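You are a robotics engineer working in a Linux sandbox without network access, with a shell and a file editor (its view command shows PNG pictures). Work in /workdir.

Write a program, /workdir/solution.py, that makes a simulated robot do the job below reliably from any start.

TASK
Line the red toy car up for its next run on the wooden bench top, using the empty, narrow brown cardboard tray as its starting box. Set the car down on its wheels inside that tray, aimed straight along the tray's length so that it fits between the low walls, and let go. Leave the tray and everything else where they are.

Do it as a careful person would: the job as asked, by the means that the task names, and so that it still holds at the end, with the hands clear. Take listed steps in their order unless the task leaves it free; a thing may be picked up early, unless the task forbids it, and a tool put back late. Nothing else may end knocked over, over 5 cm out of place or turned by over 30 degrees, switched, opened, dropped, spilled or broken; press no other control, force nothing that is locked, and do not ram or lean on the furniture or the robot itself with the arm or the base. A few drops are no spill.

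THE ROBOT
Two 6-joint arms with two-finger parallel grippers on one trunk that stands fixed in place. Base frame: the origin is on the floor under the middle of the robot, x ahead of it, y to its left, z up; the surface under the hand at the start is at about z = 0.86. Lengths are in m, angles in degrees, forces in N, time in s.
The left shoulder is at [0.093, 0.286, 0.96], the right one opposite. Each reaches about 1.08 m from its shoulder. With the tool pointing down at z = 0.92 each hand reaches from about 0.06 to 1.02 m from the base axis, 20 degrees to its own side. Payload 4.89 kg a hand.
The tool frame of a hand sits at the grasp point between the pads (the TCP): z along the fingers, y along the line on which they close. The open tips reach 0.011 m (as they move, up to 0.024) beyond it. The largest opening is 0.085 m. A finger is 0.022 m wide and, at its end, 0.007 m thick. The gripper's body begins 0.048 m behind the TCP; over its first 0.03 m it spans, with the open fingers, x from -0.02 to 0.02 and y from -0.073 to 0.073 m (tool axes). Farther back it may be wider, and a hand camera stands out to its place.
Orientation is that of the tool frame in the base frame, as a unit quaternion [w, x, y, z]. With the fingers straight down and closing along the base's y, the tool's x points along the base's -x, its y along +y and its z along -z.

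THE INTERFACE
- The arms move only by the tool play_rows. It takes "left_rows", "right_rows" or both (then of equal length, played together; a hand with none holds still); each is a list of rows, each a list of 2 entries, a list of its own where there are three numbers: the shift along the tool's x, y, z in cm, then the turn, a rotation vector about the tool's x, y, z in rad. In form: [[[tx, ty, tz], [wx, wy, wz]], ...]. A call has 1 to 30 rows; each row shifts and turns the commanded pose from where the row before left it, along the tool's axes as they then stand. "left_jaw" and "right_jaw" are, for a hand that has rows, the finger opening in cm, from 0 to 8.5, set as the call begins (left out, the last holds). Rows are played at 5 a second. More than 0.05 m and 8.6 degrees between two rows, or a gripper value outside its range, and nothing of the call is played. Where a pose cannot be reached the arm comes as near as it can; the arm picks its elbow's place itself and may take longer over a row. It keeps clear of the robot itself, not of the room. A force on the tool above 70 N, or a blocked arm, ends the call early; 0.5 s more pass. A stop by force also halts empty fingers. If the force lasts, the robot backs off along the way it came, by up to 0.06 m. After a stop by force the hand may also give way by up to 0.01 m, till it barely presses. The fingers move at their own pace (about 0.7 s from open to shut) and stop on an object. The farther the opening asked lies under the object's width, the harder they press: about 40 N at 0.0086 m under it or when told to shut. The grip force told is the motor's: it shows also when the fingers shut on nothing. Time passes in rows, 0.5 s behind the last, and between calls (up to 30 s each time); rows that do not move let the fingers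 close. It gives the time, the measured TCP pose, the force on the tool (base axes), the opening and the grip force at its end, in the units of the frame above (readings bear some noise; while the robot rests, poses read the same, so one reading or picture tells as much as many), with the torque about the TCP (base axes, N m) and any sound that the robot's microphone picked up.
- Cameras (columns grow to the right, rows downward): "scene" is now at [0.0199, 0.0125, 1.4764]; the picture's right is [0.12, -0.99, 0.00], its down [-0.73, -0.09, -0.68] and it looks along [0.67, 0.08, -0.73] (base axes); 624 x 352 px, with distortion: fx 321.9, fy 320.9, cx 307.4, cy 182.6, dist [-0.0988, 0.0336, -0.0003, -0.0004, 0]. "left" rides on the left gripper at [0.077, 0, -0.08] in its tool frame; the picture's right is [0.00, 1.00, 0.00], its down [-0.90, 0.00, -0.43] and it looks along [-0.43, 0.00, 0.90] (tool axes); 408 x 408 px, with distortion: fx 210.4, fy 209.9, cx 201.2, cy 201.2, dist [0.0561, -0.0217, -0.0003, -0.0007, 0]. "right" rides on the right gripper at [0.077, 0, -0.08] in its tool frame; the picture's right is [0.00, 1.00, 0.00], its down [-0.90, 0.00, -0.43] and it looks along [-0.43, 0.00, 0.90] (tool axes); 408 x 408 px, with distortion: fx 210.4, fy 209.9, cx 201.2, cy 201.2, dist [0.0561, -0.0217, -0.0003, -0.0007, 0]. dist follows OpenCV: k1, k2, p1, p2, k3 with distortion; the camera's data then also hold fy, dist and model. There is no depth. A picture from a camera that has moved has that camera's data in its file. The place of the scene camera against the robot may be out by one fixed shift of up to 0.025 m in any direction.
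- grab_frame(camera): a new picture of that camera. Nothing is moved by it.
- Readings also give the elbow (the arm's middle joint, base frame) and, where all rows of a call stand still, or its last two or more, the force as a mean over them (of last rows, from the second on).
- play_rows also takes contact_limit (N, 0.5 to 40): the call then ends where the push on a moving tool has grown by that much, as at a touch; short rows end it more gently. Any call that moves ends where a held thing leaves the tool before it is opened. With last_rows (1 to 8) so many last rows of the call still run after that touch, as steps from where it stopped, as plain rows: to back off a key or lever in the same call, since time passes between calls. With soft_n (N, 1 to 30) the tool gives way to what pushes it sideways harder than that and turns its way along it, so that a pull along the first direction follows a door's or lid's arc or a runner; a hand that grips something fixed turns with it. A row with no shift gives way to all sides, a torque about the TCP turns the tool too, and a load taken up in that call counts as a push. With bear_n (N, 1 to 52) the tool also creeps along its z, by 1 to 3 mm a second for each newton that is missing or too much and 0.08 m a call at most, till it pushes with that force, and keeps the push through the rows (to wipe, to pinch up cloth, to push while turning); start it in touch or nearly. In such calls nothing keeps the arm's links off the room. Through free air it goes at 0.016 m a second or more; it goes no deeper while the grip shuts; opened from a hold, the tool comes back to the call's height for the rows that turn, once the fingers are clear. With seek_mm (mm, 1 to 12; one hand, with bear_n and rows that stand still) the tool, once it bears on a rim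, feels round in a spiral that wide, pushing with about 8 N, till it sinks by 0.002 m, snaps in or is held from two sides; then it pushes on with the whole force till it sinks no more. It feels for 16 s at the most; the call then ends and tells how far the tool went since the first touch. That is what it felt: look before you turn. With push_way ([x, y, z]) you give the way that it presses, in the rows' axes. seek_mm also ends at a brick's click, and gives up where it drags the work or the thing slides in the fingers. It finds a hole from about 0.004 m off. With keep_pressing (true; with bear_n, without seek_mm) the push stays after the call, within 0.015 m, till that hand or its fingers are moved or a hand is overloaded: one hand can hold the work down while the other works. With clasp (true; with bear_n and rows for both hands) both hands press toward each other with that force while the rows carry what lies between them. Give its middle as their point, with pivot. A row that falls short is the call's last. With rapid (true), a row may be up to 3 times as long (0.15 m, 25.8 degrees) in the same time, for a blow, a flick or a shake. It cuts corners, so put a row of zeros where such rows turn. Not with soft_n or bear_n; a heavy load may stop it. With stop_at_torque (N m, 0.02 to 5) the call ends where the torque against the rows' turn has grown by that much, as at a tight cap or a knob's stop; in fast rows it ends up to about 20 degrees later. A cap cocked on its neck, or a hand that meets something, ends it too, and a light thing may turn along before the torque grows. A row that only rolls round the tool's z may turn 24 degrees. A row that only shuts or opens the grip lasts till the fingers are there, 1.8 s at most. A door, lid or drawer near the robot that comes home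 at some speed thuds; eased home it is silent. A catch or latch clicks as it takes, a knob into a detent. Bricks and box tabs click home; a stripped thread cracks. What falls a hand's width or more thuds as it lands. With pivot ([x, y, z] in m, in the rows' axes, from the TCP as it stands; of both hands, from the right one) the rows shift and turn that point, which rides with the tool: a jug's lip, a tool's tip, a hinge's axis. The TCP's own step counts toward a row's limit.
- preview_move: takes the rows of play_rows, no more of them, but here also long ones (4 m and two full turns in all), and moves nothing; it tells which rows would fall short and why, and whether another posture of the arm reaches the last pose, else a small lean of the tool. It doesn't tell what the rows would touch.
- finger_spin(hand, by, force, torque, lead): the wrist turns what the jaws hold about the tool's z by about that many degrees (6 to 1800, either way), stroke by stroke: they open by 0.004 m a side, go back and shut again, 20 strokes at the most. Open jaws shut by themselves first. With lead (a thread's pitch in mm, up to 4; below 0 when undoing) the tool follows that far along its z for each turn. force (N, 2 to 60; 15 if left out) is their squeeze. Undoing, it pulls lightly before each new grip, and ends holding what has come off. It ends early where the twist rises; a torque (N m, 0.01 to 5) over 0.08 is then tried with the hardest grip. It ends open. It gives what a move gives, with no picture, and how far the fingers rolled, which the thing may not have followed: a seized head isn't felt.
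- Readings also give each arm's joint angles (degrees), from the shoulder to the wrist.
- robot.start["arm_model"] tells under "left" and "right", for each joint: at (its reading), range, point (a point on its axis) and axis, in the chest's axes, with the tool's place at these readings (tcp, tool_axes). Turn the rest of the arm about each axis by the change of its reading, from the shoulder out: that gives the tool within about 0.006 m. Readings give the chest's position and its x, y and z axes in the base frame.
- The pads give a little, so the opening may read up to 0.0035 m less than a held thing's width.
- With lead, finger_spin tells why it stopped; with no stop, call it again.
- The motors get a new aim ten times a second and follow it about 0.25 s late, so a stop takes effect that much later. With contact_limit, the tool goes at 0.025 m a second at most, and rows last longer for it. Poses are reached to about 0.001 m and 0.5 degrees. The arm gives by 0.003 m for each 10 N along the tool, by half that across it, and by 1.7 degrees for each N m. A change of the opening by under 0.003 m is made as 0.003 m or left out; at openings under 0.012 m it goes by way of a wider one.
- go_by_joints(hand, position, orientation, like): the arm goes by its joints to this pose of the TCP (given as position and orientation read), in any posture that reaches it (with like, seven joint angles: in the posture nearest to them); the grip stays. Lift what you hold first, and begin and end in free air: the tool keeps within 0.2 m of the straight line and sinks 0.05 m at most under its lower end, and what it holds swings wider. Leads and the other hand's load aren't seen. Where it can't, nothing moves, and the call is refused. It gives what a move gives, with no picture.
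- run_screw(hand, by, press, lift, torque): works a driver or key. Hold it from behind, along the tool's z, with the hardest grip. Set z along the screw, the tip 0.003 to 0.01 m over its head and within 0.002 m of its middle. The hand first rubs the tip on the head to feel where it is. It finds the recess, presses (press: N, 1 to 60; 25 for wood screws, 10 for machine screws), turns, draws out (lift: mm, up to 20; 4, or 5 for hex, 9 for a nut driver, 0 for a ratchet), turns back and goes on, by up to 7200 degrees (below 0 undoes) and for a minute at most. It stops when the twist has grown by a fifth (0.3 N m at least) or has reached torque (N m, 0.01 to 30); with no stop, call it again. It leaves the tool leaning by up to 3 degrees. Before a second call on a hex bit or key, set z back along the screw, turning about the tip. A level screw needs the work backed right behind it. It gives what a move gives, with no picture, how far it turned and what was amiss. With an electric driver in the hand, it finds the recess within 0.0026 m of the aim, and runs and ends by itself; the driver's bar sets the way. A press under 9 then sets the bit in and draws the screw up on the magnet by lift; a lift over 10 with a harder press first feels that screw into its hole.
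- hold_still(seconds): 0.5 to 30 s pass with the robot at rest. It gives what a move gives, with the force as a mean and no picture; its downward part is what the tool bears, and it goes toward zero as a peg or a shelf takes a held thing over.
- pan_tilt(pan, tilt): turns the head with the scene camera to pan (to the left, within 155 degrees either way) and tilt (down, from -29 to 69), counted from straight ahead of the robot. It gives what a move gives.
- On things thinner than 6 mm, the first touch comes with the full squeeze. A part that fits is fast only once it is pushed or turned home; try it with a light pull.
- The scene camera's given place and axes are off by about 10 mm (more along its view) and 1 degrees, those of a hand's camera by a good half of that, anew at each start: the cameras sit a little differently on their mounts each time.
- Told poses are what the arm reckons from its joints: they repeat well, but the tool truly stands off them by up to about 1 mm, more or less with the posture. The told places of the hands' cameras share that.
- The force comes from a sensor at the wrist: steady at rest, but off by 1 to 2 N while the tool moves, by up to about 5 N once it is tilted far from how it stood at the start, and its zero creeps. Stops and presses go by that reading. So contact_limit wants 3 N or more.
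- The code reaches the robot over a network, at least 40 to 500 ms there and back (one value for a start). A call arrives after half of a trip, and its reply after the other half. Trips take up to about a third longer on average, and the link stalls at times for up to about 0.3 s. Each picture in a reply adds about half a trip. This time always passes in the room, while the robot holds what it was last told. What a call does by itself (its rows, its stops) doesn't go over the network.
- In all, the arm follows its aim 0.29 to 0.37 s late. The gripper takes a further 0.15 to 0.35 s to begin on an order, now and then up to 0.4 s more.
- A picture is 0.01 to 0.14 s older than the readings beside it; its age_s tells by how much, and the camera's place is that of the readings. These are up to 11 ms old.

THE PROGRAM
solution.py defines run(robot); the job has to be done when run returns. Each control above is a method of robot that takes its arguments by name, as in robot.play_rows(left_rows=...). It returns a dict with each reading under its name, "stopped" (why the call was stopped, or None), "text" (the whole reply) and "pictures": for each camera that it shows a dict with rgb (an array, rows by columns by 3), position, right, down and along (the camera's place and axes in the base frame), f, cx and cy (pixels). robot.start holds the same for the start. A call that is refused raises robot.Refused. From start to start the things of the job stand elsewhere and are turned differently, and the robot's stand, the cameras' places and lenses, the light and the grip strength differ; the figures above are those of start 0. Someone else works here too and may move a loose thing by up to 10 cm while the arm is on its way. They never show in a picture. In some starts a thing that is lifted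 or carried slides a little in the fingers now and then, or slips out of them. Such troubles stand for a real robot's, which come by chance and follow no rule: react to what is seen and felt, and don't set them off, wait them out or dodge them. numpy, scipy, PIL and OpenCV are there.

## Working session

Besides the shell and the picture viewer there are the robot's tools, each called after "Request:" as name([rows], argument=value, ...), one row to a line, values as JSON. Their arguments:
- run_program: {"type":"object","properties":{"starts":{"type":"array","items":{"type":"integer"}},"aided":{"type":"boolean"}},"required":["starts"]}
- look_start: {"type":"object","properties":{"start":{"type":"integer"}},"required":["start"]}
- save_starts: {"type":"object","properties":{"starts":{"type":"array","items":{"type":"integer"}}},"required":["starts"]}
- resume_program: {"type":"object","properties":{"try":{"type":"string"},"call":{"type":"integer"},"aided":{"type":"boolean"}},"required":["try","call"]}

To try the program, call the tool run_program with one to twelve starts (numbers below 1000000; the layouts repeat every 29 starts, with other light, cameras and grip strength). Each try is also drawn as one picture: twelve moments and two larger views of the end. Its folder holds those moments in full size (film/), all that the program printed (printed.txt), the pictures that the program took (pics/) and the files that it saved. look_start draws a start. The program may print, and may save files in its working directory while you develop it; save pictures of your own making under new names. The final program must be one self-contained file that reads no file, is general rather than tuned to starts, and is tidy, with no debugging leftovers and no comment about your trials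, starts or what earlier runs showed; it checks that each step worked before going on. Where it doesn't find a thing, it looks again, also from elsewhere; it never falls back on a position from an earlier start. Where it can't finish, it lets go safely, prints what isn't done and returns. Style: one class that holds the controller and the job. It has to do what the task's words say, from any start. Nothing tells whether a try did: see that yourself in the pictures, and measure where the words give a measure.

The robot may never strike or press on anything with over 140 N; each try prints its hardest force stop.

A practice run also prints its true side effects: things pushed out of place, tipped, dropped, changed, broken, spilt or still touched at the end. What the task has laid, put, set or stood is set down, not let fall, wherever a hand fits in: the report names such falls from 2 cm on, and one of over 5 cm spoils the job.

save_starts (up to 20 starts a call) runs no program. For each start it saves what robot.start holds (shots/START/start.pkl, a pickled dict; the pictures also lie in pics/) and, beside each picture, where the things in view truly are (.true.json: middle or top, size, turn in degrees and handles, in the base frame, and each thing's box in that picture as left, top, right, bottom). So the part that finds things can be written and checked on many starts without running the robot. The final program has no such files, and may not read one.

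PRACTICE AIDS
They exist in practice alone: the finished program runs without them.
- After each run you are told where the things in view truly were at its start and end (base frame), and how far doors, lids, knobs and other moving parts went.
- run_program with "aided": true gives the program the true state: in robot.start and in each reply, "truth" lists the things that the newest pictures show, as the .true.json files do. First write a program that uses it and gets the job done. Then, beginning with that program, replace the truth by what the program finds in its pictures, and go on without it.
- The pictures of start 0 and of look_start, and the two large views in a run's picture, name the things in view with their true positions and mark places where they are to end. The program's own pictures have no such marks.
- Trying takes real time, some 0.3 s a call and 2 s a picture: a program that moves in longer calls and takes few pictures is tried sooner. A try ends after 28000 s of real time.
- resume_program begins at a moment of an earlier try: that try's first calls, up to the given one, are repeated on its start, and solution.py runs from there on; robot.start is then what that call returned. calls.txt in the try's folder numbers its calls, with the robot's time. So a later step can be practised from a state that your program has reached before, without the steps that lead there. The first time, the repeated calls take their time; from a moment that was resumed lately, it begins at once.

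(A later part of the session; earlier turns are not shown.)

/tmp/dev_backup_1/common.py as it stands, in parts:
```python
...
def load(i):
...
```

```bash
cd /workdir/dev && python3 summ.py 012; cat ../runs/012_start64/trace.txt | cut -c1-220
```

```text
012_start44 pics 29 hang (28, 33) clr [0.58, 0.53, 0.55, 0.57, 0.36] [0.58, 0.65, 0.65, 0.52, 0.52, 0.44] spotcost 81 minov 0.79 corr 0
      clear boiler -2@9 bottle 18@5 ('right cost 8', '-114.416  -20.       0.')
012_start51 pics 32 hang (44, 44) clr [0.74, 0.73, 0.77, 0.82, 0.55] [0.74, 0.73, 0.73, 0.71] spotcost 53 minov 0.59 corr 0
      clear  ('left cost 29', '92.451 -15.    -10.')
012_start55 pics 25 hang (25, 32) clr [0.73, 0.69, 0.83, 0.84, 0.65] [0.71, 0.67, 0.67, 0.69] spotcost 71 minov 0.8 corr 0
      clear  ('left cost -5', '18.846  5.     0.')
012_start56 pics 15 hang (14, 15) clr [0.64, 0.51, 0.64, 0.46] [0.63, 0.63] spotcost 53 minov 0.72 corr 0
      clear  ('left cost -12', '57.306  0.     0.')
012_start57 pics 17 hang (18, 18) clr [0.77, 0.64, 0.64, 0.3] [0.77, 0.6] spotcost 82 minov 0.81 corr 0
      clear  ('left cost 18', '101.603 -25.      0.')
012_start60 pics 15 hang (18, 19) clr [0.74, 0.68, 0.72, 0.46] [0.74, 0.71] spotcost 42 minov 0.86 corr 0
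      clear boiler 20@5 bottle 19@5 ('right cost 14', '-112.709  -25.       0.')
012_start64 pics 31 hang (16, 19) clr [0.68, 0.57, 0.16, 0.62, 0.76, 0.76, 0.59] [0.69, 0.62, 0.55] spotcost 29 minov 0.77 corr 0
      clear boiler 7@17 bottle 38@25 duck 4@17 ('right cost 16', '-4.796 20.     0.')
012_start69 pics 15 hang (17, 17) clr [0.62, 0.63, 0.63, 0.49] [0.62, 0.66] spotcost 32 minov 0.81 corr 0
      clear boiler 33@6 bottle 36@6 ('right cost 12', '349.319  15.      0.')
       pic 0 scene TRUE toy car [0.984, -0.013, 0.891] 17.0 0 TRUE egg tray [0.876, 0.112, 0.864] 25.0 
   5.7 spot_car() car[ 0.9849 -0.0052  0.891 ] yaw 12.3 tilt 0.0 cost 6 ov 0.72
       pic 1 left TRUE toy car [0.984, -0.013, 0.891] 17.0 0 TRUE egg tray [0.876, 0.112, 0.864] 25.0 
  10.2 spot_car() car[ 0.9865 -0.0141  0.891 ] yaw 15.6 tilt 0.0 cost 13 ov 0.85
  10.2 sight_car() 0.012489878149525877
  10.2 plan_grip() plan left cost 55 [  0.973  -0.016   0.91  195.584 -40.      5.   ] -> 210
       pic 2 left TRUE toy car [0.984, -0.013, 0.891] 17.0 0 TRUE egg tray [0.876, 0.112, 0.864] 25.0 
  17.4 spot_car() car[ 0.985  -0.012   0.8913] yaw 16.9 tilt 0.0 cost 29 ov 0.89
  17.4 fit_tray(0.12, 60) tray[ 0.8765  0.1137 26.    ] sc 0.995 merit 0.69 seen 1.00 clear 0.69
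  17.4 plan_grip() plan left cost 32 [  0.972  -0.018   0.908 195.584 -45.      0.   ] -> 206
       pic 3 left TRUE toy car [0.984, -0.013, 0.891] 17.0 0 TRUE egg tray [0.876, 0.112, 0.864] 25.0 
  20.7 spot_car() car[ 0.9856 -0.0117  0.891 ] yaw 17.6 tilt 0.0 cost 8 ov 0.92
  20.7 sight_car() 0.0046090973182365295
  20.7 plan_grip() plan left cost 32 [  0.971  -0.016   0.908 197.592 -45.      0.   ] -> 206
       pic 4 left TRUE toy car [0.984, -0.013, 0.891] 17.0 0 TRUE egg tray [0.876, 0.112, 0.864] 25.0 
  23.0 spot_car() car[ 0.9836 -0.0126  0.891 ] yaw 17.6 tilt 0.0 cost 17 ov 0.92
  23.0 sight_car() 0.0022923825250056877
       pic 5 left TRUE toy car [0.984, -0.013, 0.891] 17.0 0 TRUE egg tray [0.876, 0.112, 0.864] 25.0 
  27.8 refit_car() car[ 0.9829 -0.0122  0.8882] yaw 18.3 tilt 3.1 cost 59 ov 0.80
       pic 6 left TRUE toy car [0.984, -0.013, 0.938] 17.0 1 TRUE egg tray [0.876, 0.112, 0.864] 25.0 
  32.2 refit_car() car[ 0.9843 -0.0117  0.9359] yaw 17.1 tilt 1.3 cost 64 ov 0.77
  32.2 fit_tray(0.012, 3) tray[ 0.877  0.114 25.75 ] sc 0.995 merit 0.68 seen 1.00 clear 0.68
       pic 7 left TRUE toy car [0.908, 0.038, 0.939] 21.0 1 TRUE egg tray [0.876, 0.112, 0.864] 25.0 
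  34.6 refit_car() car[0.9088 0.0404 0.9377] yaw 21.4 tilt 0.7 cost 65 ov 0.77
       pic 8 left TRUE toy car [0.877, 0.059, 0.938] 23.0 0 TRUE egg tray [0.876, 0.112, 0.864] 25.0 
  36.2 refit_car() car[0.8783 0.0608 0.9372] yaw 22.9 tilt 1.2 cost 64 ov 0.78
       pic 9 left TRUE toy car [0.846, 0.08, 0.938] 25.0 0 TRUE egg tray [0.876, 0.112, 0.864] 25.0 
  37.7 refit_car() car[0.8477 0.0822 0.9378] yaw 24.7 tilt 1.3 cost 64 ov 0.77
       pic 10 left TRUE toy car [0.83, 0.09, 0.938] 25.0 0 TRUE egg tray [0.876, 0.112, 0.864] 25.0 
  39.0 refit_car() car[0.8311 0.0924 0.9377] yaw 25.0 tilt 1.4 cost 62 ov 0.78
  39.0 fit_tray(0.012, 3) tray[ 0.8795  0.1135 28.    ] sc 0.995 merit 0.22 seen 0.38 clear 0.57
  39.0 fit_tray(0.13, 45) tray[ 0.8013  0.2138 45.    ] sc 0.950 merit 0.12 seen 0.83 clear 0.15
  39.0 tray_has_moved() False
       pic 11 left TRUE toy car [0.861, 0.105, 0.939] 25.0 1 TRUE egg tray [0.876, 0.112, 0.864] 25.0 
  41.2 refit_car() car[0.8621 0.1076 0.9383] yaw 24.9 tilt 1.7 cost 65 ov 0.77
       pic 12 left TRUE toy car [0.875, 0.112, 0.939] 25.0 1 TRUE egg tray [0.876, 0.112, 0.864] 25.0 
  42.5 refit_car() car[0.875  0.1138 0.9378] yaw 25.3 tilt 1.1 cost 64 ov 0.78
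  42.5 fit_tray(0.012, 3) tray[ 0.8833  0.119  24.5   ] sc 1.015 merit 0.03 seen 0.20 clear 0.16
  42.5 fit_tray(0.13, 45) tray[ 1.0248  0.1309 46.75  ] sc 0.955 merit 0.09 seen 0.89 clear 0.10
       pic 13 left TRUE toy car [0.889, 0.073, 0.938] 20.0 0 TRUE egg tray [0.876, 0.112, 0.864] 25.0 
  44.7 refit_car() car[0.8895 0.075  0.937 ] yaw 20.1 tilt 0.6 cost 65 ov 0.77
       pic 14 left TRUE toy car [0.903, 0.035, 0.938] 15.0 1 TRUE egg tray [0.876, 0.112, 0.864] 25.0 
  46.2 refit_car() car[0.903  0.0363 0.9369] yaw 14.7 tilt 1.1 cost 64 ov 0.77
       pic 15 left TRUE toy car [0.943, -0.081, 0.938] -2.0 0 TRUE egg tray [0.876, 0.112, 0.864] 25.0 
  48.5 refit_car() car[ 0.9431 -0.0796  0.9366] yaw -2.0 tilt 1.5 cost 62 ov 0.78
       pic 16 left TRUE toy car [0.949, -0.101, 0.94] -4.0 0 TRUE egg tray [0.876, 0.112, 0.864] 25.0 
  50.1 refit_car() car[ 0.9496 -0.0997  0.9379] yaw -3.6 tilt 0.7 cost 60 ov 0.78
  50.1 carry_aside() None
  55.0 STOP stopped in row 19 (left hand): the force on the tool changed by as much as was asked; the 
  55.0 touch_down() None
  59.8 let_go() None
       pic 17 scene TRUE toy car [0.949, -0.101, 0.891] -4.0 0 TRUE egg tray [0.876, 0.112, 0.864] 25.0 
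  69.1 spot_car() car[ 0.9494 -0.0896  0.891 ] yaw -5.2 tilt 0.0 cost 5 ov 0.75
       pic 18 right TRUE toy car [0.949, -0.101, 0.891] -4.0 0 TRUE egg tray [0.876, 0.112, 0.864] 25.0 
  74.0 spot_car() car[ 0.9491 -0.1038  0.891 ] yaw -5.2 tilt 0.0 cost 9 ov 0.89
  74.0 sight_car() 0.014205412508166761
  74.0 plan_grip() plan right cost 16 [ 0.942 -0.103  0.908 -5.151 20.     0.   ] -> 26
       pic 19 right TRUE toy car [0.949, -0.101, 0.891] -4.0 0 TRUE egg tray [0.876, 0.112, 0.864] 25.0 
  77.7 spot_car() None
  77.7 fit_tray(0.12, 60) tray[ 0.876   0.1113 25.5   ] sc 1.005 merit 0.62 seen 1.00 clear 0.62
  77.7 spot_car() None
  77.7 is_parked() False
  77.7 plan_grip() plan right cost 16 [ 0.942 -0.103  0.908 -5.151 20.     0.   ] -> 26
       pic 20 right TRUE toy car [0.949, -0.101, 0.891] -4.0 0 TRUE egg tray [0.876, 0.112, 0.864] 25.0 
  81.0 spot_car() car[ 0.9493 -0.1031  0.891 ] yaw -4.8 tilt 0.0 cost 8 ov 0.91
  81.0 sight_car() 0.0010425059219236004
  81.0 plan_grip() plan right cost 16 [ 0.942 -0.103  0.908 -4.796 20.     0.   ] -> 26
       pic 21 right TRUE toy car [0.949, -0.101, 0.891] -4.0 0 TRUE egg tray [0.876, 0.112, 0.864] 25.0 
  83.9 spot_car() car[ 0.9498 -0.102   0.891 ] yaw -4.9 tilt 0.0 cost 12 ov 0.93
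  83.9 sight_car() 0.001377252266556179
       pic 22 right TRUE toy car [0.949, -0.101, 0.891] -4.0 0 TRUE egg tray [0.876, 0.112, 0.864] 25.0 
  88.8 refit_car() car[ 0.9497 -0.0991  0.8883] yaw -2.2 tilt 3.6 cost 46 ov 0.89
       pic 23 right TRUE toy car [0.949, -0.101, 0.937] -4.0 0 TRUE egg tray [0.876, 0.112, 0.864] 25.0 
  92.9 refit_car() car[ 0.9484 -0.1006  0.9323] yaw -3.3 tilt 3.8 cost 51 ov 0.84
  92.9 fit_tray(0.012, 3) tray[ 0.8764  0.1115 25.5   ] sc 1.005 merit 0.62 seen 1.00 clear 0.62
       pic 24 right TRUE toy car [0.949, -0.101, 0.943] -4.0 0 TRUE egg tray [0.876, 0.112, 0.864] 25.0 
  94.5 refit_car() car[ 0.9471 -0.1003  0.9349] yaw -2.6 tilt 11.0 cost 56 ov 0.87
       pic 25 right TRUE toy car [0.908, 0.023, 0.945] 13.0 6 TRUE egg tray [0.876, 0.112, 0.864] 25.0 
  97.0 refit_car() car[0.9068 0.0226 0.944 ] yaw 13.4 tilt 7.0 cost 44 ov 0.88
       pic 26 right TRUE toy car [0.894, 0.058, 0.942] 18.0 3 TRUE egg tray [0.876, 0.112, 0.864] 25.0 
  98.5 refit_car() car[0.8935 0.0585 0.9413] yaw 18.5 tilt 6.2 cost 32 ov 0.90
       pic 27 right TRUE toy car [0.883, 0.094, 0.94] 24.0 1 TRUE egg tray [0.876, 0.112, 0.864] 25.0 
 100.0 refit_car() car[0.8823 0.0938 0.9395] yaw 23.6 tilt 5.5 cost 30 ov 0.90
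       pic 28 right TRUE toy car [0.877, 0.112, 0.939] 26.0 1 TRUE egg tray [0.876, 0.112, 0.864] 25.0 
 101.4 refit_car() car[0.8763 0.1118 0.9393] yaw 25.9 tilt 4.4 cost 32 ov 0.90
 101.4 fit_tray(0.012, 3) tray[ 0.875   0.1115 25.25  ] sc 0.995 merit 0.26 seen 0.35 clear 0.76
 101.4 fit_tray(0.13, 45) tray[ 0.8748  0.1121 25.75  ] sc 0.995 merit 0.26 seen 0.35 clear 0.75
 101.4 tray_has_moved() False
 101.4 fit_tray(0.012, 3) tray[ 0.875   0.1115 25.25  ] sc 0.995 merit 0.26 seen 0.35 clear 0.76
 101.4 fit_tray(0.13, 45) tray[ 0.8748  0.1121 25.75  ] sc 0.995 merit 0.26 seen 0.35 clear 0.75
 101.4 tray_has_moved() False
 107.8 STOP stopped in row 14 (right hand): the force on the tool changed by as much as was asked; the
 107.8 touch_down() None
       pic 29 right TRUE toy car [0.877, 0.113, 0.895] 26.0 0 TRUE egg tray [0.876, 0.112, 0.864] 25.0 
 107.8 refit_car() car[0.8772 0.1129 0.8949] yaw 26.2 tilt 4.5 cost 29 ov 0.91
 107.8 fit_tray(0.012, 3) tray[ 0.8787  0.1126 24.    ] sc 1.030 merit 0.24 seen 0.41 clear 0.59
 107.8 fit_tray(0.13, 45) tray[ 0.9413  0.2473 33.5   ] sc 1.060 merit 0.23 seen 0.87 clear 0.27
 107.8 tray_has_moved() False
 113.4 let_go() None
       pic 30 right TRUE toy car [0.877, 0.113, 0.895] 26.0 0 TRUE egg tray [0.876, 0.112, 0.864] 26.0 
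 114.6 spot_car() car[0.8745 0.1101 0.8964] yaw 25.4 tilt 0.0 cost 13 ov 0.92
 114.6 fit_tray(0.03, 9) tray[ 0.876   0.1113 25.    ] sc 1.010 merit 0.33 seen 0.59 clear 0.55
 114.6 is_parked() True
```

View /workdir/runs/012_start44/film.png

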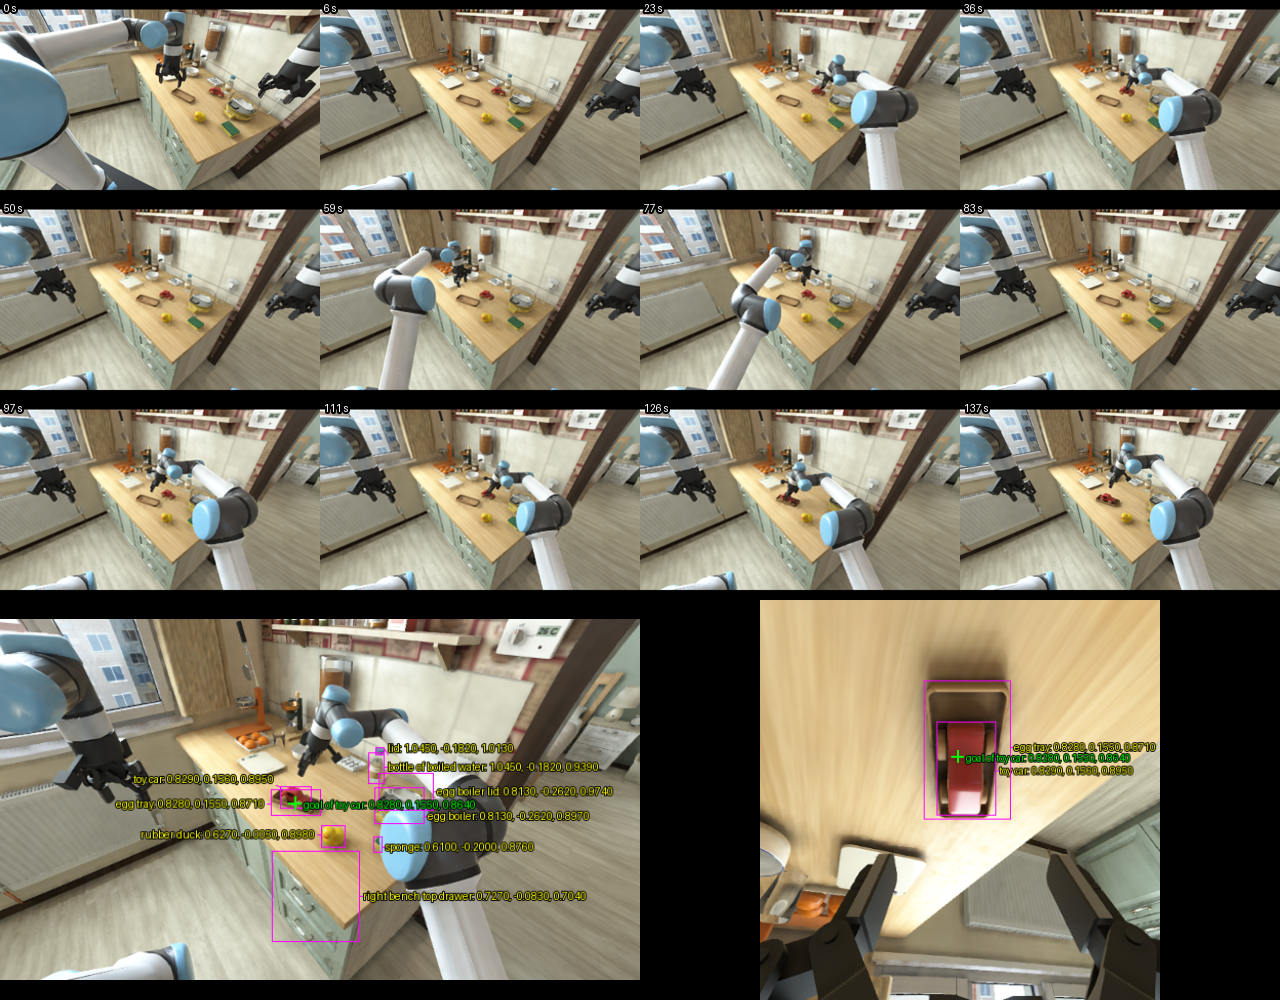

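```bash
cd /workdir/dev && cat > /tmp/show.py <<'E'
import pickle,sys,numpy as np,cv2
d=pickle.load(open(f'/workdir/runs/{sys.argv[1]}/log.pkl','rb'))
ims=[]
for k in sys.argv[2:]:
    im=d['log'][int(k)]['pic']['rgb'][...,::-1].copy()
    im=cv2.resize(im,(408,408))
    cv2.putText(im,k,(5,20),0,0.7,(0,255,0),2); ims.append(im)
while len(ims)%4 and len(ims)>4: ims.append(0*ims[0])
n=min(4,len(ims))
cv2.imwrite('/tmp/show.png',np.vstack([np.hstack(ims[i:i+n]) for i in range(0,len(ims),n)]))
E
python3 /tmp/show.py 012_start64 5 10 11 12; cat ../runs/012_start44/trace.txt | cut -c1-200 | head -70;  cat ../runs/012_start51/trace.txt | cut -c1-200 | head -70
```

```text
       pic 0 scene TRUE toy car [0.974, -0.098, 0.891] -106.0 0 TRUE egg tray [0.828, 0.155, 0.864] -110.0 
   5.7 spot_car() car[ 0.9997 -0.0909  0.891 ] yaw -118.8 tilt 0.0 cost 16 ov 0.61
       pic 1 right TRUE toy car [0.974, -0.098, 0.891] -106.0 0 TRUE egg tray [0.828, 0.155, 0.864] -110.0 
   9.7 spot_car() car[ 0.9774 -0.097   0.891 ] yaw -106.1 tilt 0.0 cost 26 ov 0.81
   9.7 sight_car() 0.03648947991219152
   9.7 plan_grip() plan right cost 121 [   0.969   -0.103    0.915 -116.118  -25.      15.   ] -> 245
       pic 2 right TRUE toy car [0.974, -0.098, 0.891] -106.0 0 TRUE egg tray [0.828, 0.155, 0.864] -110.0 
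  16.4 spot_car() car[ 0.9801 -0.0918  0.8946] yaw -99.9 tilt 0.0 cost 47 ov 0.58
  16.4 fit_tray(0.12, 60) tray[ 0.8289  0.1565 70.    ] sc 0.995 merit 0.58 seen 1.00 clear 0.58
  16.4 plan_grip() plan right cost 82 [   0.969   -0.102    0.916 -106.118  -20.      20.   ] -> 250
       pic 3 right TRUE toy car [0.974, -0.098, 0.891] -106.0 0 TRUE egg tray [0.828, 0.155, 0.864] -110.0 
  20.8 spot_car() car[ 0.9786 -0.0977  0.891 ] yaw -105.7 tilt 0.0 cost 27 ov 0.87
  20.8 sight_car() 0.0018910259923957998
  20.8 plan_grip() plan right cost 85 [   0.97    -0.103    0.916 -105.684  -20.      20.   ] -> 250
       pic 4 right TRUE toy car [0.974, -0.098, 0.891] -106.0 0 TRUE egg tray [0.828, 0.155, 0.864] -110.0 
  23.0 spot_car() car[ 0.9777 -0.0974  0.891 ] yaw -104.6 tilt 0.0 cost 38 ov 0.86
  23.0 sight_car() 0.002008948327447877
       pic 5 right TRUE toy car [0.974, -0.098, 0.891] -106.0 0 TRUE egg tray [0.828, 0.155, 0.864] -110.0 
  27.5 refit_car() car[ 0.9771 -0.097   0.8882] yaw -105.3 tilt 4.5 cost 62 ov 0.86
       pic 6 right TRUE toy car [0.981, -0.1, 0.928] -105.0 20 TRUE egg tray [0.828, 0.155, 0.864] -110.0 
  32.5 refit_car() car[ 0.9823 -0.0993  0.928 ] yaw -104.2 tilt 20.2 cost 74 ov 0.84
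  32.5 fit_tray(0.012, 3) tray[ 0.8289  0.1565 70.    ] sc 1.000 merit 0.58 seen 1.00 clear 0.58
       pic 7 right TRUE toy car [0.982, -0.1, 0.939] -105.0 20 TRUE egg tray [0.828, 0.155, 0.864] -110.0 
  33.8 refit_car() car[ 0.9821 -0.0993  0.9402] yaw -103.5 tilt 20.3 cost 68 ov 0.84
       pic 8 right TRUE toy car [0.897, 0.004, 0.934] -107.0 10 TRUE egg tray [0.828, 0.155, 0.864] -110.0 
  36.2 refit_car() car[0.898  0.004  0.9339] yaw -106.2 tilt 10.3 cost 73 ov 0.82
  40.0 STOP stopped in row 15 (right hand): the force on the tool changed by as much as was asked; the
  40.0 touch_down() None
  44.6 let_go() None
       pic 9 scene TRUE toy car [0.902, 0.003, 0.891] -107.0 0 TRUE egg tray [0.828, 0.155, 0.864] -110.0 
  51.1 spot_car() car[0.9262 0.0109 0.891 ] yaw -126.9 tilt 0.0 cost 14 ov 0.63
       pic 10 left TRUE toy car [0.902, 0.003, 0.891] -107.0 0 TRUE egg tray [0.828, 0.155, 0.864] -110.0 
  55.0 spot_car() car[0.9053 0.0052 0.891 ] yaw -107.7 tilt 0.0 cost 22 ov 0.83
  55.0 sight_car() 0.041836947528992814
  55.0 plan_grip() plan left cost 18 [  0.902   0.008   0.911  72.338  -5.    -10.   ] -> 70
       pic 11 left TRUE toy car [0.902, 0.003, 0.891] -107.0 0 TRUE egg tray [0.828, 0.155, 0.864] -110.0 
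  58.7 spot_car() car[ 0.907  -0.0008  0.891 ] yaw -106.7 tilt 0.0 cost 13 ov 0.91
  58.7 fit_tray(0.12, 60) tray[ 0.8268  0.1552 70.25  ] sc 1.000 merit 0.65 seen 1.00 clear 0.65
  58.7 spot_car() car[ 0.907  -0.0008  0.891 ] yaw -106.7 tilt 0.0 cost 13 ov 0.91
  58.7 fit_tray(0.03, 9) tray[ 0.8268  0.1552 70.25  ] sc 1.000 merit 0.65 seen 1.00 clear 0.65
  58.7 is_parked() False
  58.7 plan_grip() plan left cost 18 [  0.902   0.008   0.911  72.338  -5.    -10.   ] -> 70
       pic 12 left TRUE toy car [0.902, 0.003, 0.891] -107.0 0 TRUE egg tray [0.828, 0.155, 0.864] -110.0 
  62.0 spot_car() car[0.9027 0.0031 0.891 ] yaw -108.6 tilt 0.0 cost 30 ov 0.86
  62.0 sight_car() 0.004288611022763058
  62.0 plan_grip() plan left cost 12 [  0.899   0.004   0.91   71.39    0.    -10.   ] -> 70
       pic 13 left TRUE toy car [0.902, 0.003, 0.891] -107.0 0 TRUE egg tray [0.828, 0.155, 0.864] -110.0 
  64.1 spot_car() car[0.9027 0.0028 0.891 ] yaw -108.3 tilt 0.0 cost 42 ov 0.86
  64.1 sight_car() 0.0006002519024306289
       pic 14 left TRUE toy car [0.902, 0.003, 0.891] -107.0 0 TRUE egg tray [0.828, 0.155, 0.864] -110.0 
  68.5 refit_car() car[0.9021 0.0033 0.8874] yaw -107.2 tilt 0.5 cost 54 ov 0.79
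  73.1 STOP stopped in row 4 (left hand): the held thing left the tool; the commanded pose is now the 
  76.5 let_go() None
       pic 15 scene TRUE toy car [0.911, -0.01, 0.891] -115.0 0 TRUE egg tray [0.828, 0.155, 0.864] -110.0 
  82.7 spot_car() car[ 0.9351 -0.0031  0.891 ] yaw -129.4 tilt 0.0 cost 14 ov 0.64
       pic 16 left TRUE toy car [0.911, -0.01, 0.891] -115.0 0 TRUE egg tray [0.828, 0.155, 0.864] -110.0 
  86.8 spot_car() car[ 0.9145 -0.0074  0.891 ] yaw -115.7 tilt 0.0 cost 20 ov 0.84
  86.8 sight_car() 0.035338007828557935
  86.8 plan_grip() plan right cost 22 [   0.911   -0.014    0.908 -115.712  -20.       0.   ] -> 250
       pic 17 right TRUE toy car [0.911, -0.01, 0.891] -115.0 0 TRUE egg tray [0.828, 0.155, 0.864] -110.0 
  96.9 spot_car() car[0.935  0.0042 0.891 ] yaw -69.5 tilt 0.0 cost 81 ov 0.60
  96.9 fit_tray(0.12, 60) tray[ 0.8285  0.1567 69.75  ] sc 0.995 merit 0.52 seen 1.00 clear 0.52
  96.9 spot_car() car[0.935  0.0042 0.891 ] yaw -69.5 tilt 0.0 cost 81 ov 0.60
  96.9 fit_tray(0.03, 9) tray[ 0.8285  0.1567 69.75  ] sc 0.995 merit 0.52 seen 1.00 clear 0.52
  96.9 is_parked() False
  96.9 plan_grip() plan right cost 8 [   0.911   -0.014    0.908 -115.712  -20.       0.   ] -> 250
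       pic 18 right TRUE toy car [0.911, -0.01, 0.891] -115.0 0 TRUE egg tray [0.828, 0.155, 0.864] -110.0 
 101.9 spot_car() car[ 0.9114 -0.0099  0.891 ] yaw -114.4 tilt 0.0 cost 17 ov 0.88
 101.9 sight_car() 0.005338488975143237
 101.9 plan_grip() plan right cost 8 [   0.908   -0.016    0.908 -114.416  -20.       0.   ] -> 250
       pic 0 scene TRUE toy car [0.938, -0.025, 0.891] -89.0 0 TRUE egg tray [0.81, 0.16, 0.864] 144.0 
   5.1 spot_car() car[ 0.9723 -0.0419  0.891 ] yaw -105.1 tilt 0.0 cost 20 ov 0.63
       pic 1 right TRUE toy car [0.938, -0.025, 0.891] -89.0 0 TRUE egg tray [0.81, 0.16, 0.864] 144.0 
  10.0 spot_car() car[ 0.9407 -0.0288  0.891 ] yaw -90.2 tilt 0.0 cost 35 ov 0.78
  10.0 sight_car() 0.04987979993598183
  10.0 plan_grip() plan left cost 92 [  0.934  -0.025   0.915  89.799 -10.    -20.   ] -> 135
       pic 2 left TRUE toy car [0.938, -0.025, 0.891] -89.0 0 TRUE egg tray [0.81, 0.16, 0.864] 144.0 
  21.3 spot_car() None
  21.3 fit_tray(0.12, 60) tray[  0.809    0.1615 144.    ] sc 1.000 merit 0.74 seen 1.00 clear 0.74
  21.3 plan_grip() plan left cost 77 [  0.934  -0.025   0.915  89.799 -10.    -20.   ] -> 144
       pic 3 left TRUE toy car [0.938, -0.025, 0.891] -89.0 0 TRUE egg tray [0.81, 0.16, 0.864] 144.0 
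  25.0 spot_car() car[ 0.9412 -0.0251  0.891 ] yaw -88.6 tilt 0.0 cost 38 ov 0.83
  25.0 sight_car() 0.00543476958038368
  25.0 plan_grip() plan left cost 42 [  0.94   -0.012   0.91   91.421 -40.     -5.   ] -> 144
       pic 4 left TRUE toy car [0.938, -0.025, 0.891] -89.0 0 TRUE egg tray [0.81, 0.16, 0.864] 144.0 
  28.2 spot_car() car[ 0.9377 -0.0249  0.891 ] yaw -89.1 tilt 0.0 cost 21 ov 0.87
  28.2 sight_car() 0.004132797296536185
       pic 5 left TRUE toy car [0.938, -0.025, 0.891] -89.0 0 TRUE egg tray [0.81, 0.16, 0.864] 144.0 
  33.4 refit_car() car[ 0.9382 -0.0244  0.8875] yaw -89.0 tilt 1.2 cost 29 ov 0.85
       pic 6 left TRUE toy car [0.938, -0.025, 0.911] -90.0 0 TRUE egg tray [0.81, 0.16, 0.864] 144.0 
  37.0 refit_car() car[ 0.9389 -0.0221  0.9321] yaw -90.1 tilt 11.4 cost 105 ov 0.59
  37.0 fit_tray(0.012, 3) tray[  0.8102   0.1611 144.    ] sc 0.990 merit 0.74 seen 1.00 clear 0.74
  38.7 STOP stopped in row 3 (left hand): the held thing left the tool; the commanded pose is now the 
  41.9 let_go() None
       pic 7 scene TRUE toy car [0.927, 0.001, 0.891] -70.0 0 TRUE egg tray [0.81, 0.16, 0.864] 144.0 
  47.8 spot_car() car[ 0.9592 -0.0165  0.891 ] yaw -76.7 tilt 0.0 cost 19 ov 0.57
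       pic 8 left TRUE toy car [0.927, 0.001, 0.891] -70.0 0 TRUE egg tray [0.81, 0.16, 0.864] 144.0 
  52.3 spot_car() car[0.9304 0.0023 0.891 ] yaw -69.6 tilt 0.0 cost 42 ov 0.77
  52.3 sight_car() 0.04174873998818702
  52.3 plan_grip() plan left cost 12 [  0.927   0.011   0.909 110.378 -25.      0.   ] -> 144
       pic 9 left TRUE toy car [0.927, 0.001, 0.891] -70.0 0 TRUE egg tray [0.81, 0.16, 0.864] 144.0 
  58.0 spot_car() None
  58.0 fit_tray(0.12, 60) tray[  0.809    0.1615 144.    ] sc 1.000 merit 0.73 seen 1.00 clear 0.73
  58.0 spot_car() None
  58.0 is_parked() False
  58.0 plan_grip() plan left cost 20 [  0.926   0.008   0.911 110.378 -20.     -5.   ] -> 144
       pic 10 left TRUE toy car [0.927, 0.001, 0.891] -70.0 0 TRUE egg tray [0.81, 0.16, 0.864] 144.0 
  61.2 spot_car() car[0.926  0.0008 0.891 ] yaw -69.9 tilt 0.0 cost 24 ov 0.89
  61.2 sight_car() 0.004982415796517067
  61.2 plan_grip() plan left cost 20 [  0.922   0.007   0.911 110.086 -20.     -5.   ] -> 144
       pic 11 left TRUE toy car [0.927, 0.001, 0.891] -70.0 0 TRUE egg tray [0.81, 0.16, 0.864] 144.0 
  63.1 spot_car() car[0.927 0.001 0.891] yaw -69.8 tilt 0.0 cost 36 ov 0.89
  63.1 sight_car() 0.0012445583656990567
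       pic 12 left TRUE toy car [0.927, 0.001, 0.891] -70.0 0 TRUE egg tray [0.81, 0.16, 0.864] 144.0 
  67.5 refit_car() car[0.927  0.0001 0.8885] yaw -69.1 tilt 3.4 cost 46 ov 0.85
  71.8 STOP stopped in row 4 (left hand): the held thing left the tool; the commanded pose is now the 
  75.1 let_go() None
       pic 13 scene TRUE toy car [0.926, 0.006, 0.891] -87.0 0 TRUE egg tray [0.81, 0.16, 0.864] 144.0 
  81.4 spot_car() car[ 0.9624 -0.01    0.891 ] yaw -74.2 tilt 0.0 cost 29 ov 0.61
       pic 14 left TRUE toy car [0.926, 0.006, 0.891] -87.0 0 TRUE egg tray [0.81, 0.16, 0.864] 144.0 
  85.5 spot_car() car[0.9316 0.0077 0.891 ] yaw -89.6 tilt 0.0 cost 38 ov 0.77
  85.5 sight_car() 0.051655697435629616
  85.5 plan_grip() plan left cost 29 [  0.928   0.013   0.912  90.383 -15.    -10.   ] -> 144
       pic 15 left TRUE toy car [0.926, 0.006, 0.891] -87.0 0 TRUE egg tray [0.81, 0.16, 0.864] 144.0 
  91.1 spot_car() None
  91.1 fit_tray(0.12, 60) tray[  0.8091   0.161  144.    ] sc 0.995 merit 0.73 seen 1.00 clear 0.73
  91.1 spot_car() None
  91.1 is_parked() False
  91.1 plan_grip() plan left cost 29 [  0.928   0.013   0.912  90.383 -15.    -10.   ] -> 144
       pic 16 left TRUE toy car [0.926, 0.006, 0.891] -87.0 0 TRUE egg tray [0.81, 0.16, 0.864] 144.0 
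  94.7 spot_car() car[0.9279 0.0051 0.891 ] yaw -87.5 tilt 0.0 cost 33 ov 0.86
  94.7 sight_car() 0.0067157989791258935
  94.7 plan_grip() plan left cost 29 [  0.924   0.01    0.912  92.451 -15.    -10.   ] -> 144
       pic 17 left TRUE toy car [0.926, 0.006, 0.891] -87.0 0 TRUE egg tray [0.81, 0.16, 0.864] 144.0 
  96.6 spot_car() car[0.9293 0.0051 0.891 ] yaw -87.9 tilt 0.0 cost 46 ov 0.86
  96.6 sight_car() 0.0017823381293893435
       pic 18 left TRUE toy car [0.926, 0.006, 0.891] -87.0 0 TRUE egg tray [0.81, 0.16, 0.864] 144.0 
 101.5 refit_car() car[0.9271 0.0041 0.8865] yaw -86.8 tilt 4.8 cost 53 ov 0.84
       pic 19 left TRUE toy car [0.929, 0.007, 0.938] -88.0 10 TRUE egg tray [0.81, 0.16, 0.864] 144.0 
 105.5 refit_car() car[0.9302 0.0056 0.9362] yaw -88.1 tilt 10.9 cost 72 ov 0.83
```

View /tmp/show.png

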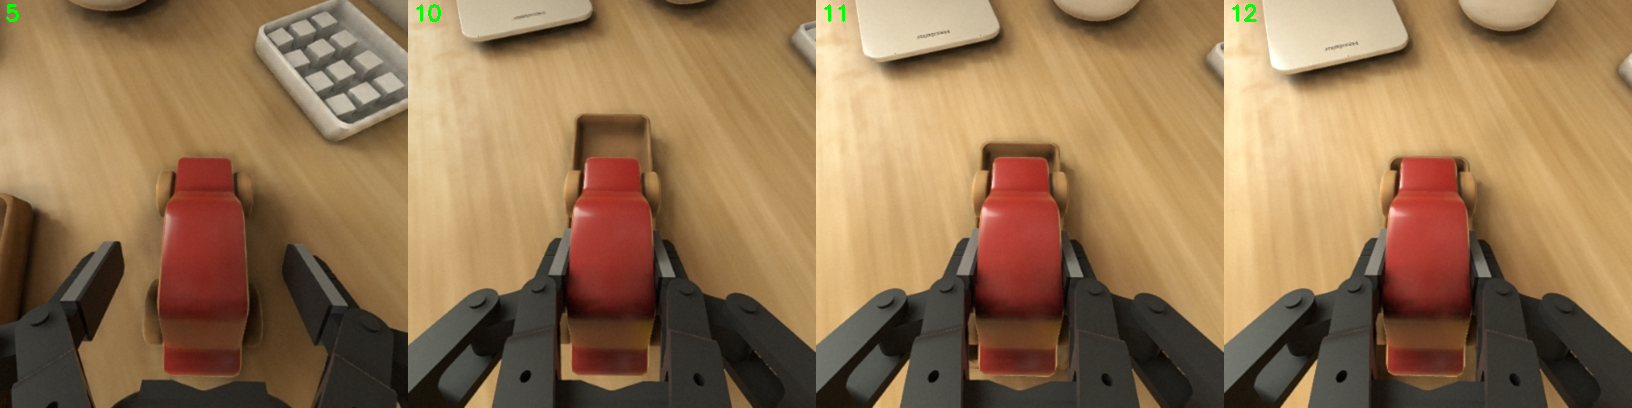

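```bash
cd /workdir && for f in runs/0{09,10,11,12}_start*; do n=$(grep -c Setback $f/printed.txt); if [ $n -gt 0 ]; then echo "$f: $(grep Setback $f/printed.txt | cut -c10-70 | tr '\n' '|' | cut -c1-260)"; fi; done; python3 /tmp/show.py 012_start51 5 6 12 19; cat runs/012_start51/calls.txt | sed -n 14,26p | cut -c1-250
```

```text
runs/009_start34: the car slipped out of the fingers|
runs/009_start36: the car slipped out of the fingers|
runs/010_start41: the car slipped out of the fingers|
runs/010_start42: the car slipped out of the fingers|
runs/010_start43: the car slipped out of the fingers|stopped in row 4 (left hand): the held thing left the tool; t|stopped in row 4 (left hand): the held thing left the tool; t|
runs/010_start44: the car slipped out of the fingers|stopped in row 4 (right hand): the held thing left the tool; |stopped in row 2 (left hand): the held thing left the tool; t|
runs/010_start45: the car slipped out of the fingers|
runs/010_start46: the car slipped out of the fingers|
runs/010_start47: the car slipped out of the fingers|
runs/010_start48: the car slipped out of the fingers|the tray is no longer where it was|
runs/011_start44: the fingers met something on the way to the car|the fingers met something on the way to the car|the fingers met something on the way to the car|the fingers met something on the way to the car|the fingers met something on the way to the car|the fingers met some
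runs/012_start44: the car slid to the fingertips and has to be gripped anew|stopped in row 4 (left hand): the held thing left the tool; t|
runs/012_start51: stopped in row 3 (left hand): the held thing left the tool; t|stopped in row 4 (left hand): the held thing left the tool; t|
runs/012_start55: the car slid to the fingertips and has to be gripped anew|
runs/012_start64: the tray is no longer where it was|
14 30.3 s play_rows
15 33.4 s play_rows
16 33.4 s grab_frame
17 35.5 s play_rows
18 37.0 s play_rows
19 37.1 s grab_frame
20 38.7 s play_rows
21 40.2 s play_rows
22 41.9 s play_rows
23 42.9 s play_rows
24 46.8 s play_rows
25 47.8 s pan_tilt
26 47.9 s grab_frame
```

View /tmp/show.png

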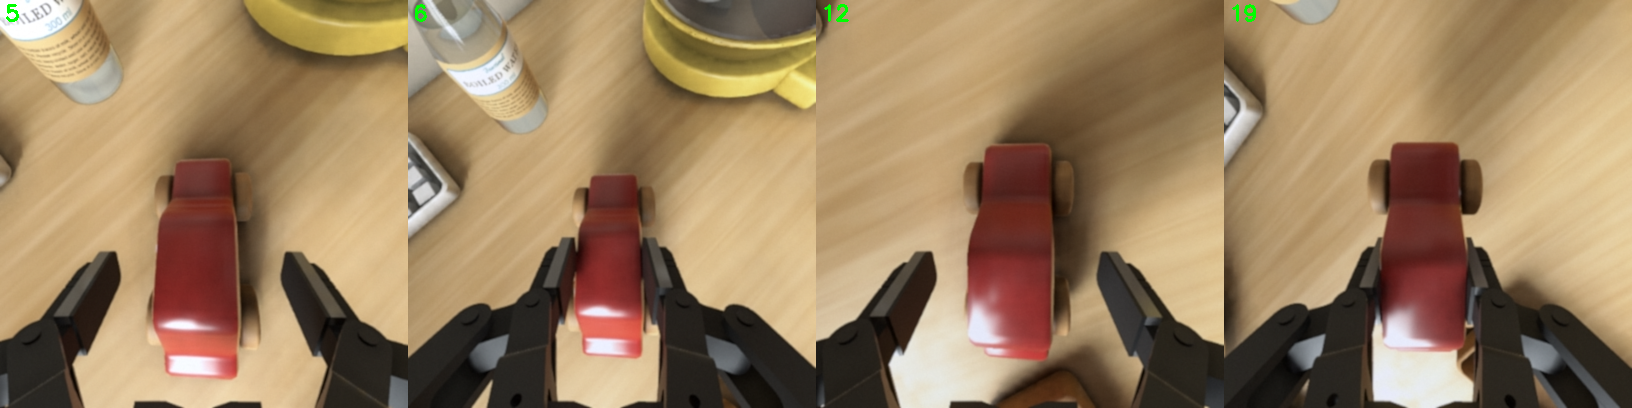

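```bash
cd /workdir/dev && python3 summ.py 011 | cut -c1-150 | grep -v "^  "; grep -A30 "pic 5 " ../runs/011_start51/trace.txt | cut -c1-150 | head -30; cat ../runs/012_start55/trace.txt | grep -A8 "pic 5 " | cut -c1-150; grep plan_grip ../runs/012_start55/trace.txt | head -3
```

```text
011_start44 pics 48 hang [] clr [] [0.56, 0.58, 0.57, 0.57, 0.56, 0.59, 0.58, 0.57] spotcost 52 minov 1 corr 0 MOVED egg boiler pic7 [ 0.004 -0.001  0
011_start49 pics 21 hang (15, 16) clr [0.71, 0.64, 0.79, 0.57] [0.7, 0.75] spotcost 50 minov 0.79 corr 0
011_start50 pics 16 hang (15, 15) clr [0.66, 0.51, 0.51, 0.52] [0.66, 0.69] spotcost 41 minov 0.79 corr 0
011_start51 pics 20 hang (18, 21) clr [0.74, 0.66, 0.71, 0.63] [0.74, 0.71] spotcost 49 minov 0.72 corr 0
011_start52 pics 18 hang (18, 21) clr [0.82, 0.78, 0.78, 0.78] [0.81, 0.83] spotcost 44 minov 0.89 corr 0
011_start53 pics 17 hang (17, 17) clr [0.73, 0.86, 0.86, 0.49] [0.73, 0.67] spotcost 43 minov 0.79 corr 0
011_start54 pics 18 hang (14, 15) clr [0.67, 0.61, 0.65, 0.42] [0.67, 0.63] spotcost 24 minov 0.79 corr 0
011_start60 pics 16 hang (17, 18) clr [0.78, 0.66, 0.82, 0.61] [0.79, 0.76] spotcost 32 minov 0.87 corr 0
011_start64 pics 13 hang (17, 18) clr [0.63, 0.58, 0.58, 0.53] [0.63, 0.58] spotcost 22 minov 0.87 corr 0
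011_start69 pics 16 hang (16, 17) clr [0.62, 0.65, 0.65, 0.48] [0.62, 0.66] spotcost 32 minov 0.81 corr 0
       pic 5 left TRUE toy car [0.938, -0.025, 0.891] -89.0 0 TRUE egg tray [0.81, 0.16, 0.864] 144.0 
  24.0 spot_car() car[ 0.9376 -0.0248  0.891 ] yaw -88.7 tilt 0.0 cost 18 ov 0.87
  24.0 sight_car() 0.0015769928246258515
       pic 6 left TRUE toy car [0.938, -0.025, 0.891] -89.0 0 TRUE egg tray [0.81, 0.16, 0.864] 144.0 
  28.1 refit_car() car[ 0.9378 -0.0248  0.8878] yaw -88.7 tilt 0.6 cost 31 ov 0.85
       pic 7 left TRUE toy car [0.937, -0.025, 0.936] -79.0 1 TRUE egg tray [0.81, 0.16, 0.864] 144.0 
  32.2 refit_car() car[ 0.9385 -0.0184  0.9443] yaw -79.6 tilt 5.5 cost 107 ov 0.72
  32.2 fit_tray(0.012, 3) tray[  0.8096   0.1616 144.    ] sc 0.990 merit 0.74 seen 1.00 clear 0.74
       pic 8 left TRUE toy car [0.904, 0.02, 0.935] -70.0 1 TRUE egg tray [0.81, 0.16, 0.864] 144.0 
  33.8 refit_car() car[0.9028 0.0303 0.9418] yaw -72.3 tilt 18.2 cost 99 ov 0.78
       pic 9 left TRUE toy car [0.881, 0.05, 0.934] -64.0 3 TRUE egg tray [0.81, 0.16, 0.864] 144.0 
  35.3 refit_car() car[0.8784 0.0604 0.9411] yaw -66.2 tilt 15.0 cost 92 ov 0.80
       pic 10 left TRUE toy car [0.858, 0.081, 0.933] -57.0 6 TRUE egg tray [0.81, 0.16, 0.864] 144.0 
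  36.5 refit_car() car[0.8547 0.0906 0.941 ] yaw -59.8 tilt 11.3 cost 88 ov 0.79
       pic 11 left TRUE toy car [0.835, 0.111, 0.931] -52.0 9 TRUE egg tray [0.81, 0.16, 0.864] 144.0 
  37.7 refit_car() car[0.8304 0.1201 0.9404] yaw -54.2 tilt 7.9 cost 87 ov 0.78
       pic 12 left TRUE toy car [0.811, 0.141, 0.929] -45.0 13 TRUE egg tray [0.81, 0.16, 0.864] 144.0 
  38.9 refit_car() car[0.8069 0.1487 0.9364] yaw -49.1 tilt 5.4 cost 74 ov 0.82
       pic 13 left TRUE toy car [0.788, 0.171, 0.929] -39.0 16 TRUE egg tray [0.81, 0.16, 0.864] 144.0 
  40.0 refit_car() car[0.7853 0.1739 0.9291] yaw -39.1 tilt 10.0 cost 30 ov 0.91
       pic 14 left TRUE toy car [0.788, 0.171, 0.936] -39.0 16 TRUE egg tray [0.81, 0.16, 0.864] 144.0 
  41.1 refit_car() car[0.7861 0.1728 0.9349] yaw -38.5 tilt 12.8 cost 23 ov 0.92
       pic 15 left TRUE toy car [0.771, 0.189, 0.94] -36.0 6 TRUE egg tray [0.81, 0.16, 0.864] 144.0 
  42.3 refit_car() car[0.7693 0.1911 0.9394] yaw -35.4 tilt 3.2 cost 32 ov 0.90
  42.3 fit_tray(0.012, 3) tray[  0.809    0.1615 144.25  ] sc 0.985 merit 0.28 seen 0.43 clear 0.66
  42.3 fit_tray(0.13, 45) tray[  0.8148   0.158  144.    ] sc 0.980 merit 0.27 seen 0.46 clear 0.58
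  42.3 tray_has_moved() False
       pic 16 left TRUE toy car [0.798, 0.17, 0.94] -36.0 6 TRUE egg tray [0.81, 0.16, 0.864] 144.0 
  44.0 refit_car() car[0.7965 0.173  0.9408] yaw -36.8 tilt 2.3 cost 66 ov 0.87
       pic 17 left TRUE toy car [0.812, 0.16, 0.937] -36.0 6 TRUE egg tray [0.81, 0.16, 0.864] 144.0 
       pic 5 left TRUE toy car [0.937, -0.025, 0.891] 53.0 0 TRUE egg tray [0.801, 0.203, 0.864] 160.0 
  28.3 refit_car() car[ 0.9387 -0.0254  0.8875] yaw 52.7 tilt 2.5 cost 68 ov 0.88
       pic 6 left TRUE toy car [0.942, -0.028, 0.929] 53.0 20 TRUE egg tray [0.801, 0.203, 0.864] 160.0 
  33.1 refit_car() car[ 0.9427 -0.0276  0.926 ] yaw 52.8 tilt 20.2 cost 58 ov 0.80
  33.1 fit_tray(0.012, 3) tray[  0.7995   0.2029 160.25  ] sc 0.985 merit 0.73 seen 1.00 clear 0.73
       pic 7 left TRUE toy car [0.94, -0.028, 0.942] 53.0 20 TRUE egg tray [0.801, 0.203, 0.864] 160.0 
  35.0 refit_car() car[ 0.9406 -0.0276  0.9389] yaw 53.0 tilt 20.1 cost 56 ov 0.80
       pic 8 left TRUE toy car [0.895, 0.068, 0.936] 20.0 11 TRUE egg tray [0.801, 0.203, 0.864] 160.0 
  37.5 refit_car() car[0.8957 0.0684 0.9327] yaw 19.9 tilt 11.2 cost 20 ov 0.93
  10.3 plan_grip() plan left cost 62 [  0.933  -0.024   0.914  52.195   5.    -20.   ] -> 345
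  14.6 plan_grip() plan left cost 48 [  0.933  -0.024   0.914  52.195   5.    -20.   ] -> 340
  20.3 plan_grip() plan left cost 48 [  0.934  -0.024   0.914  53.255   5.    -20.   ] -> 340
```

```bash
cd /workdir && python3 - <<'E'
import glob,re
for f in sorted(glob.glob('runs/01[012]_start*/trace.txt'))+sorted(glob.glob('runs/009_start*/trace.txt')):
    tr=open(f).read()
    L=re.findall(r'fit_tray\(0.012, 3\).*seen ([\d.]+) clear ([\d.-]+)\n.*fit_tray\(0.13.*merit ([\d.-]+) seen ([\d.]+) clear ([\d.-]+)',tr)
    print(f[5:16],' | '.join(f"{a} {b}" for a,b,c,d,e in L))
E
```

```text
010_start41 
010_start42 
010_start43 
010_start44 
010_start45 
010_start46 
010_start47 
010_start48 
011_start44 
011_start49 0.29 0.64 | 0.32 0.79 | 0.47 0.57
011_start50 0.35 0.51 | 0.29 0.51 | 0.63 0.52
011_start51 0.43 0.66 | 0.21 0.71 | 0.46 0.63
011_start52 0.33 0.78 | 0.33 0.78 | 0.35 0.78
011_start53 0.33 0.86 | 0.33 0.86 | 0.45 0.49
011_start54 0.33 0.61 | 0.30 0.65 | 0.56 0.42
011_start60 0.47 0.66 | 0.23 0.82 | 0.44 0.61
011_start64 0.37 0.58 | 0.37 0.58 | 0.43 0.53
011_start69 0.34 0.65 | 0.34 0.65 | 0.47 0.48
012_start44 0.44 0.55 | 0.28 0.57 | 0.61 0.36
012_start51 0.47 0.77 | 0.25 0.82 | 0.61 0.55
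012_start55 0.29 0.83 | 0.28 0.84 | 0.45 0.65
012_start56 0.38 0.51 | 0.29 0.64 | 0.66 0.46
012_start57 0.34 0.64 | 0.22 0.64 | 0.61 0.30
012_start60 0.46 0.68 | 0.23 0.72 | 0.45 0.46
012_start64 0.38 0.57 | 0.20 0.16 | 0.35 0.76 | 0.35 0.76 | 0.41 0.59
012_start69 0.34 0.63 | 0.34 0.63 | 0.48 0.49
009_start29 
009_start30 
009_start31 
009_start32 
009_start33 
009_start34 
009_start35 
009_start36 
009_start37 
009_start38 
009_start39 
009_start40 
```

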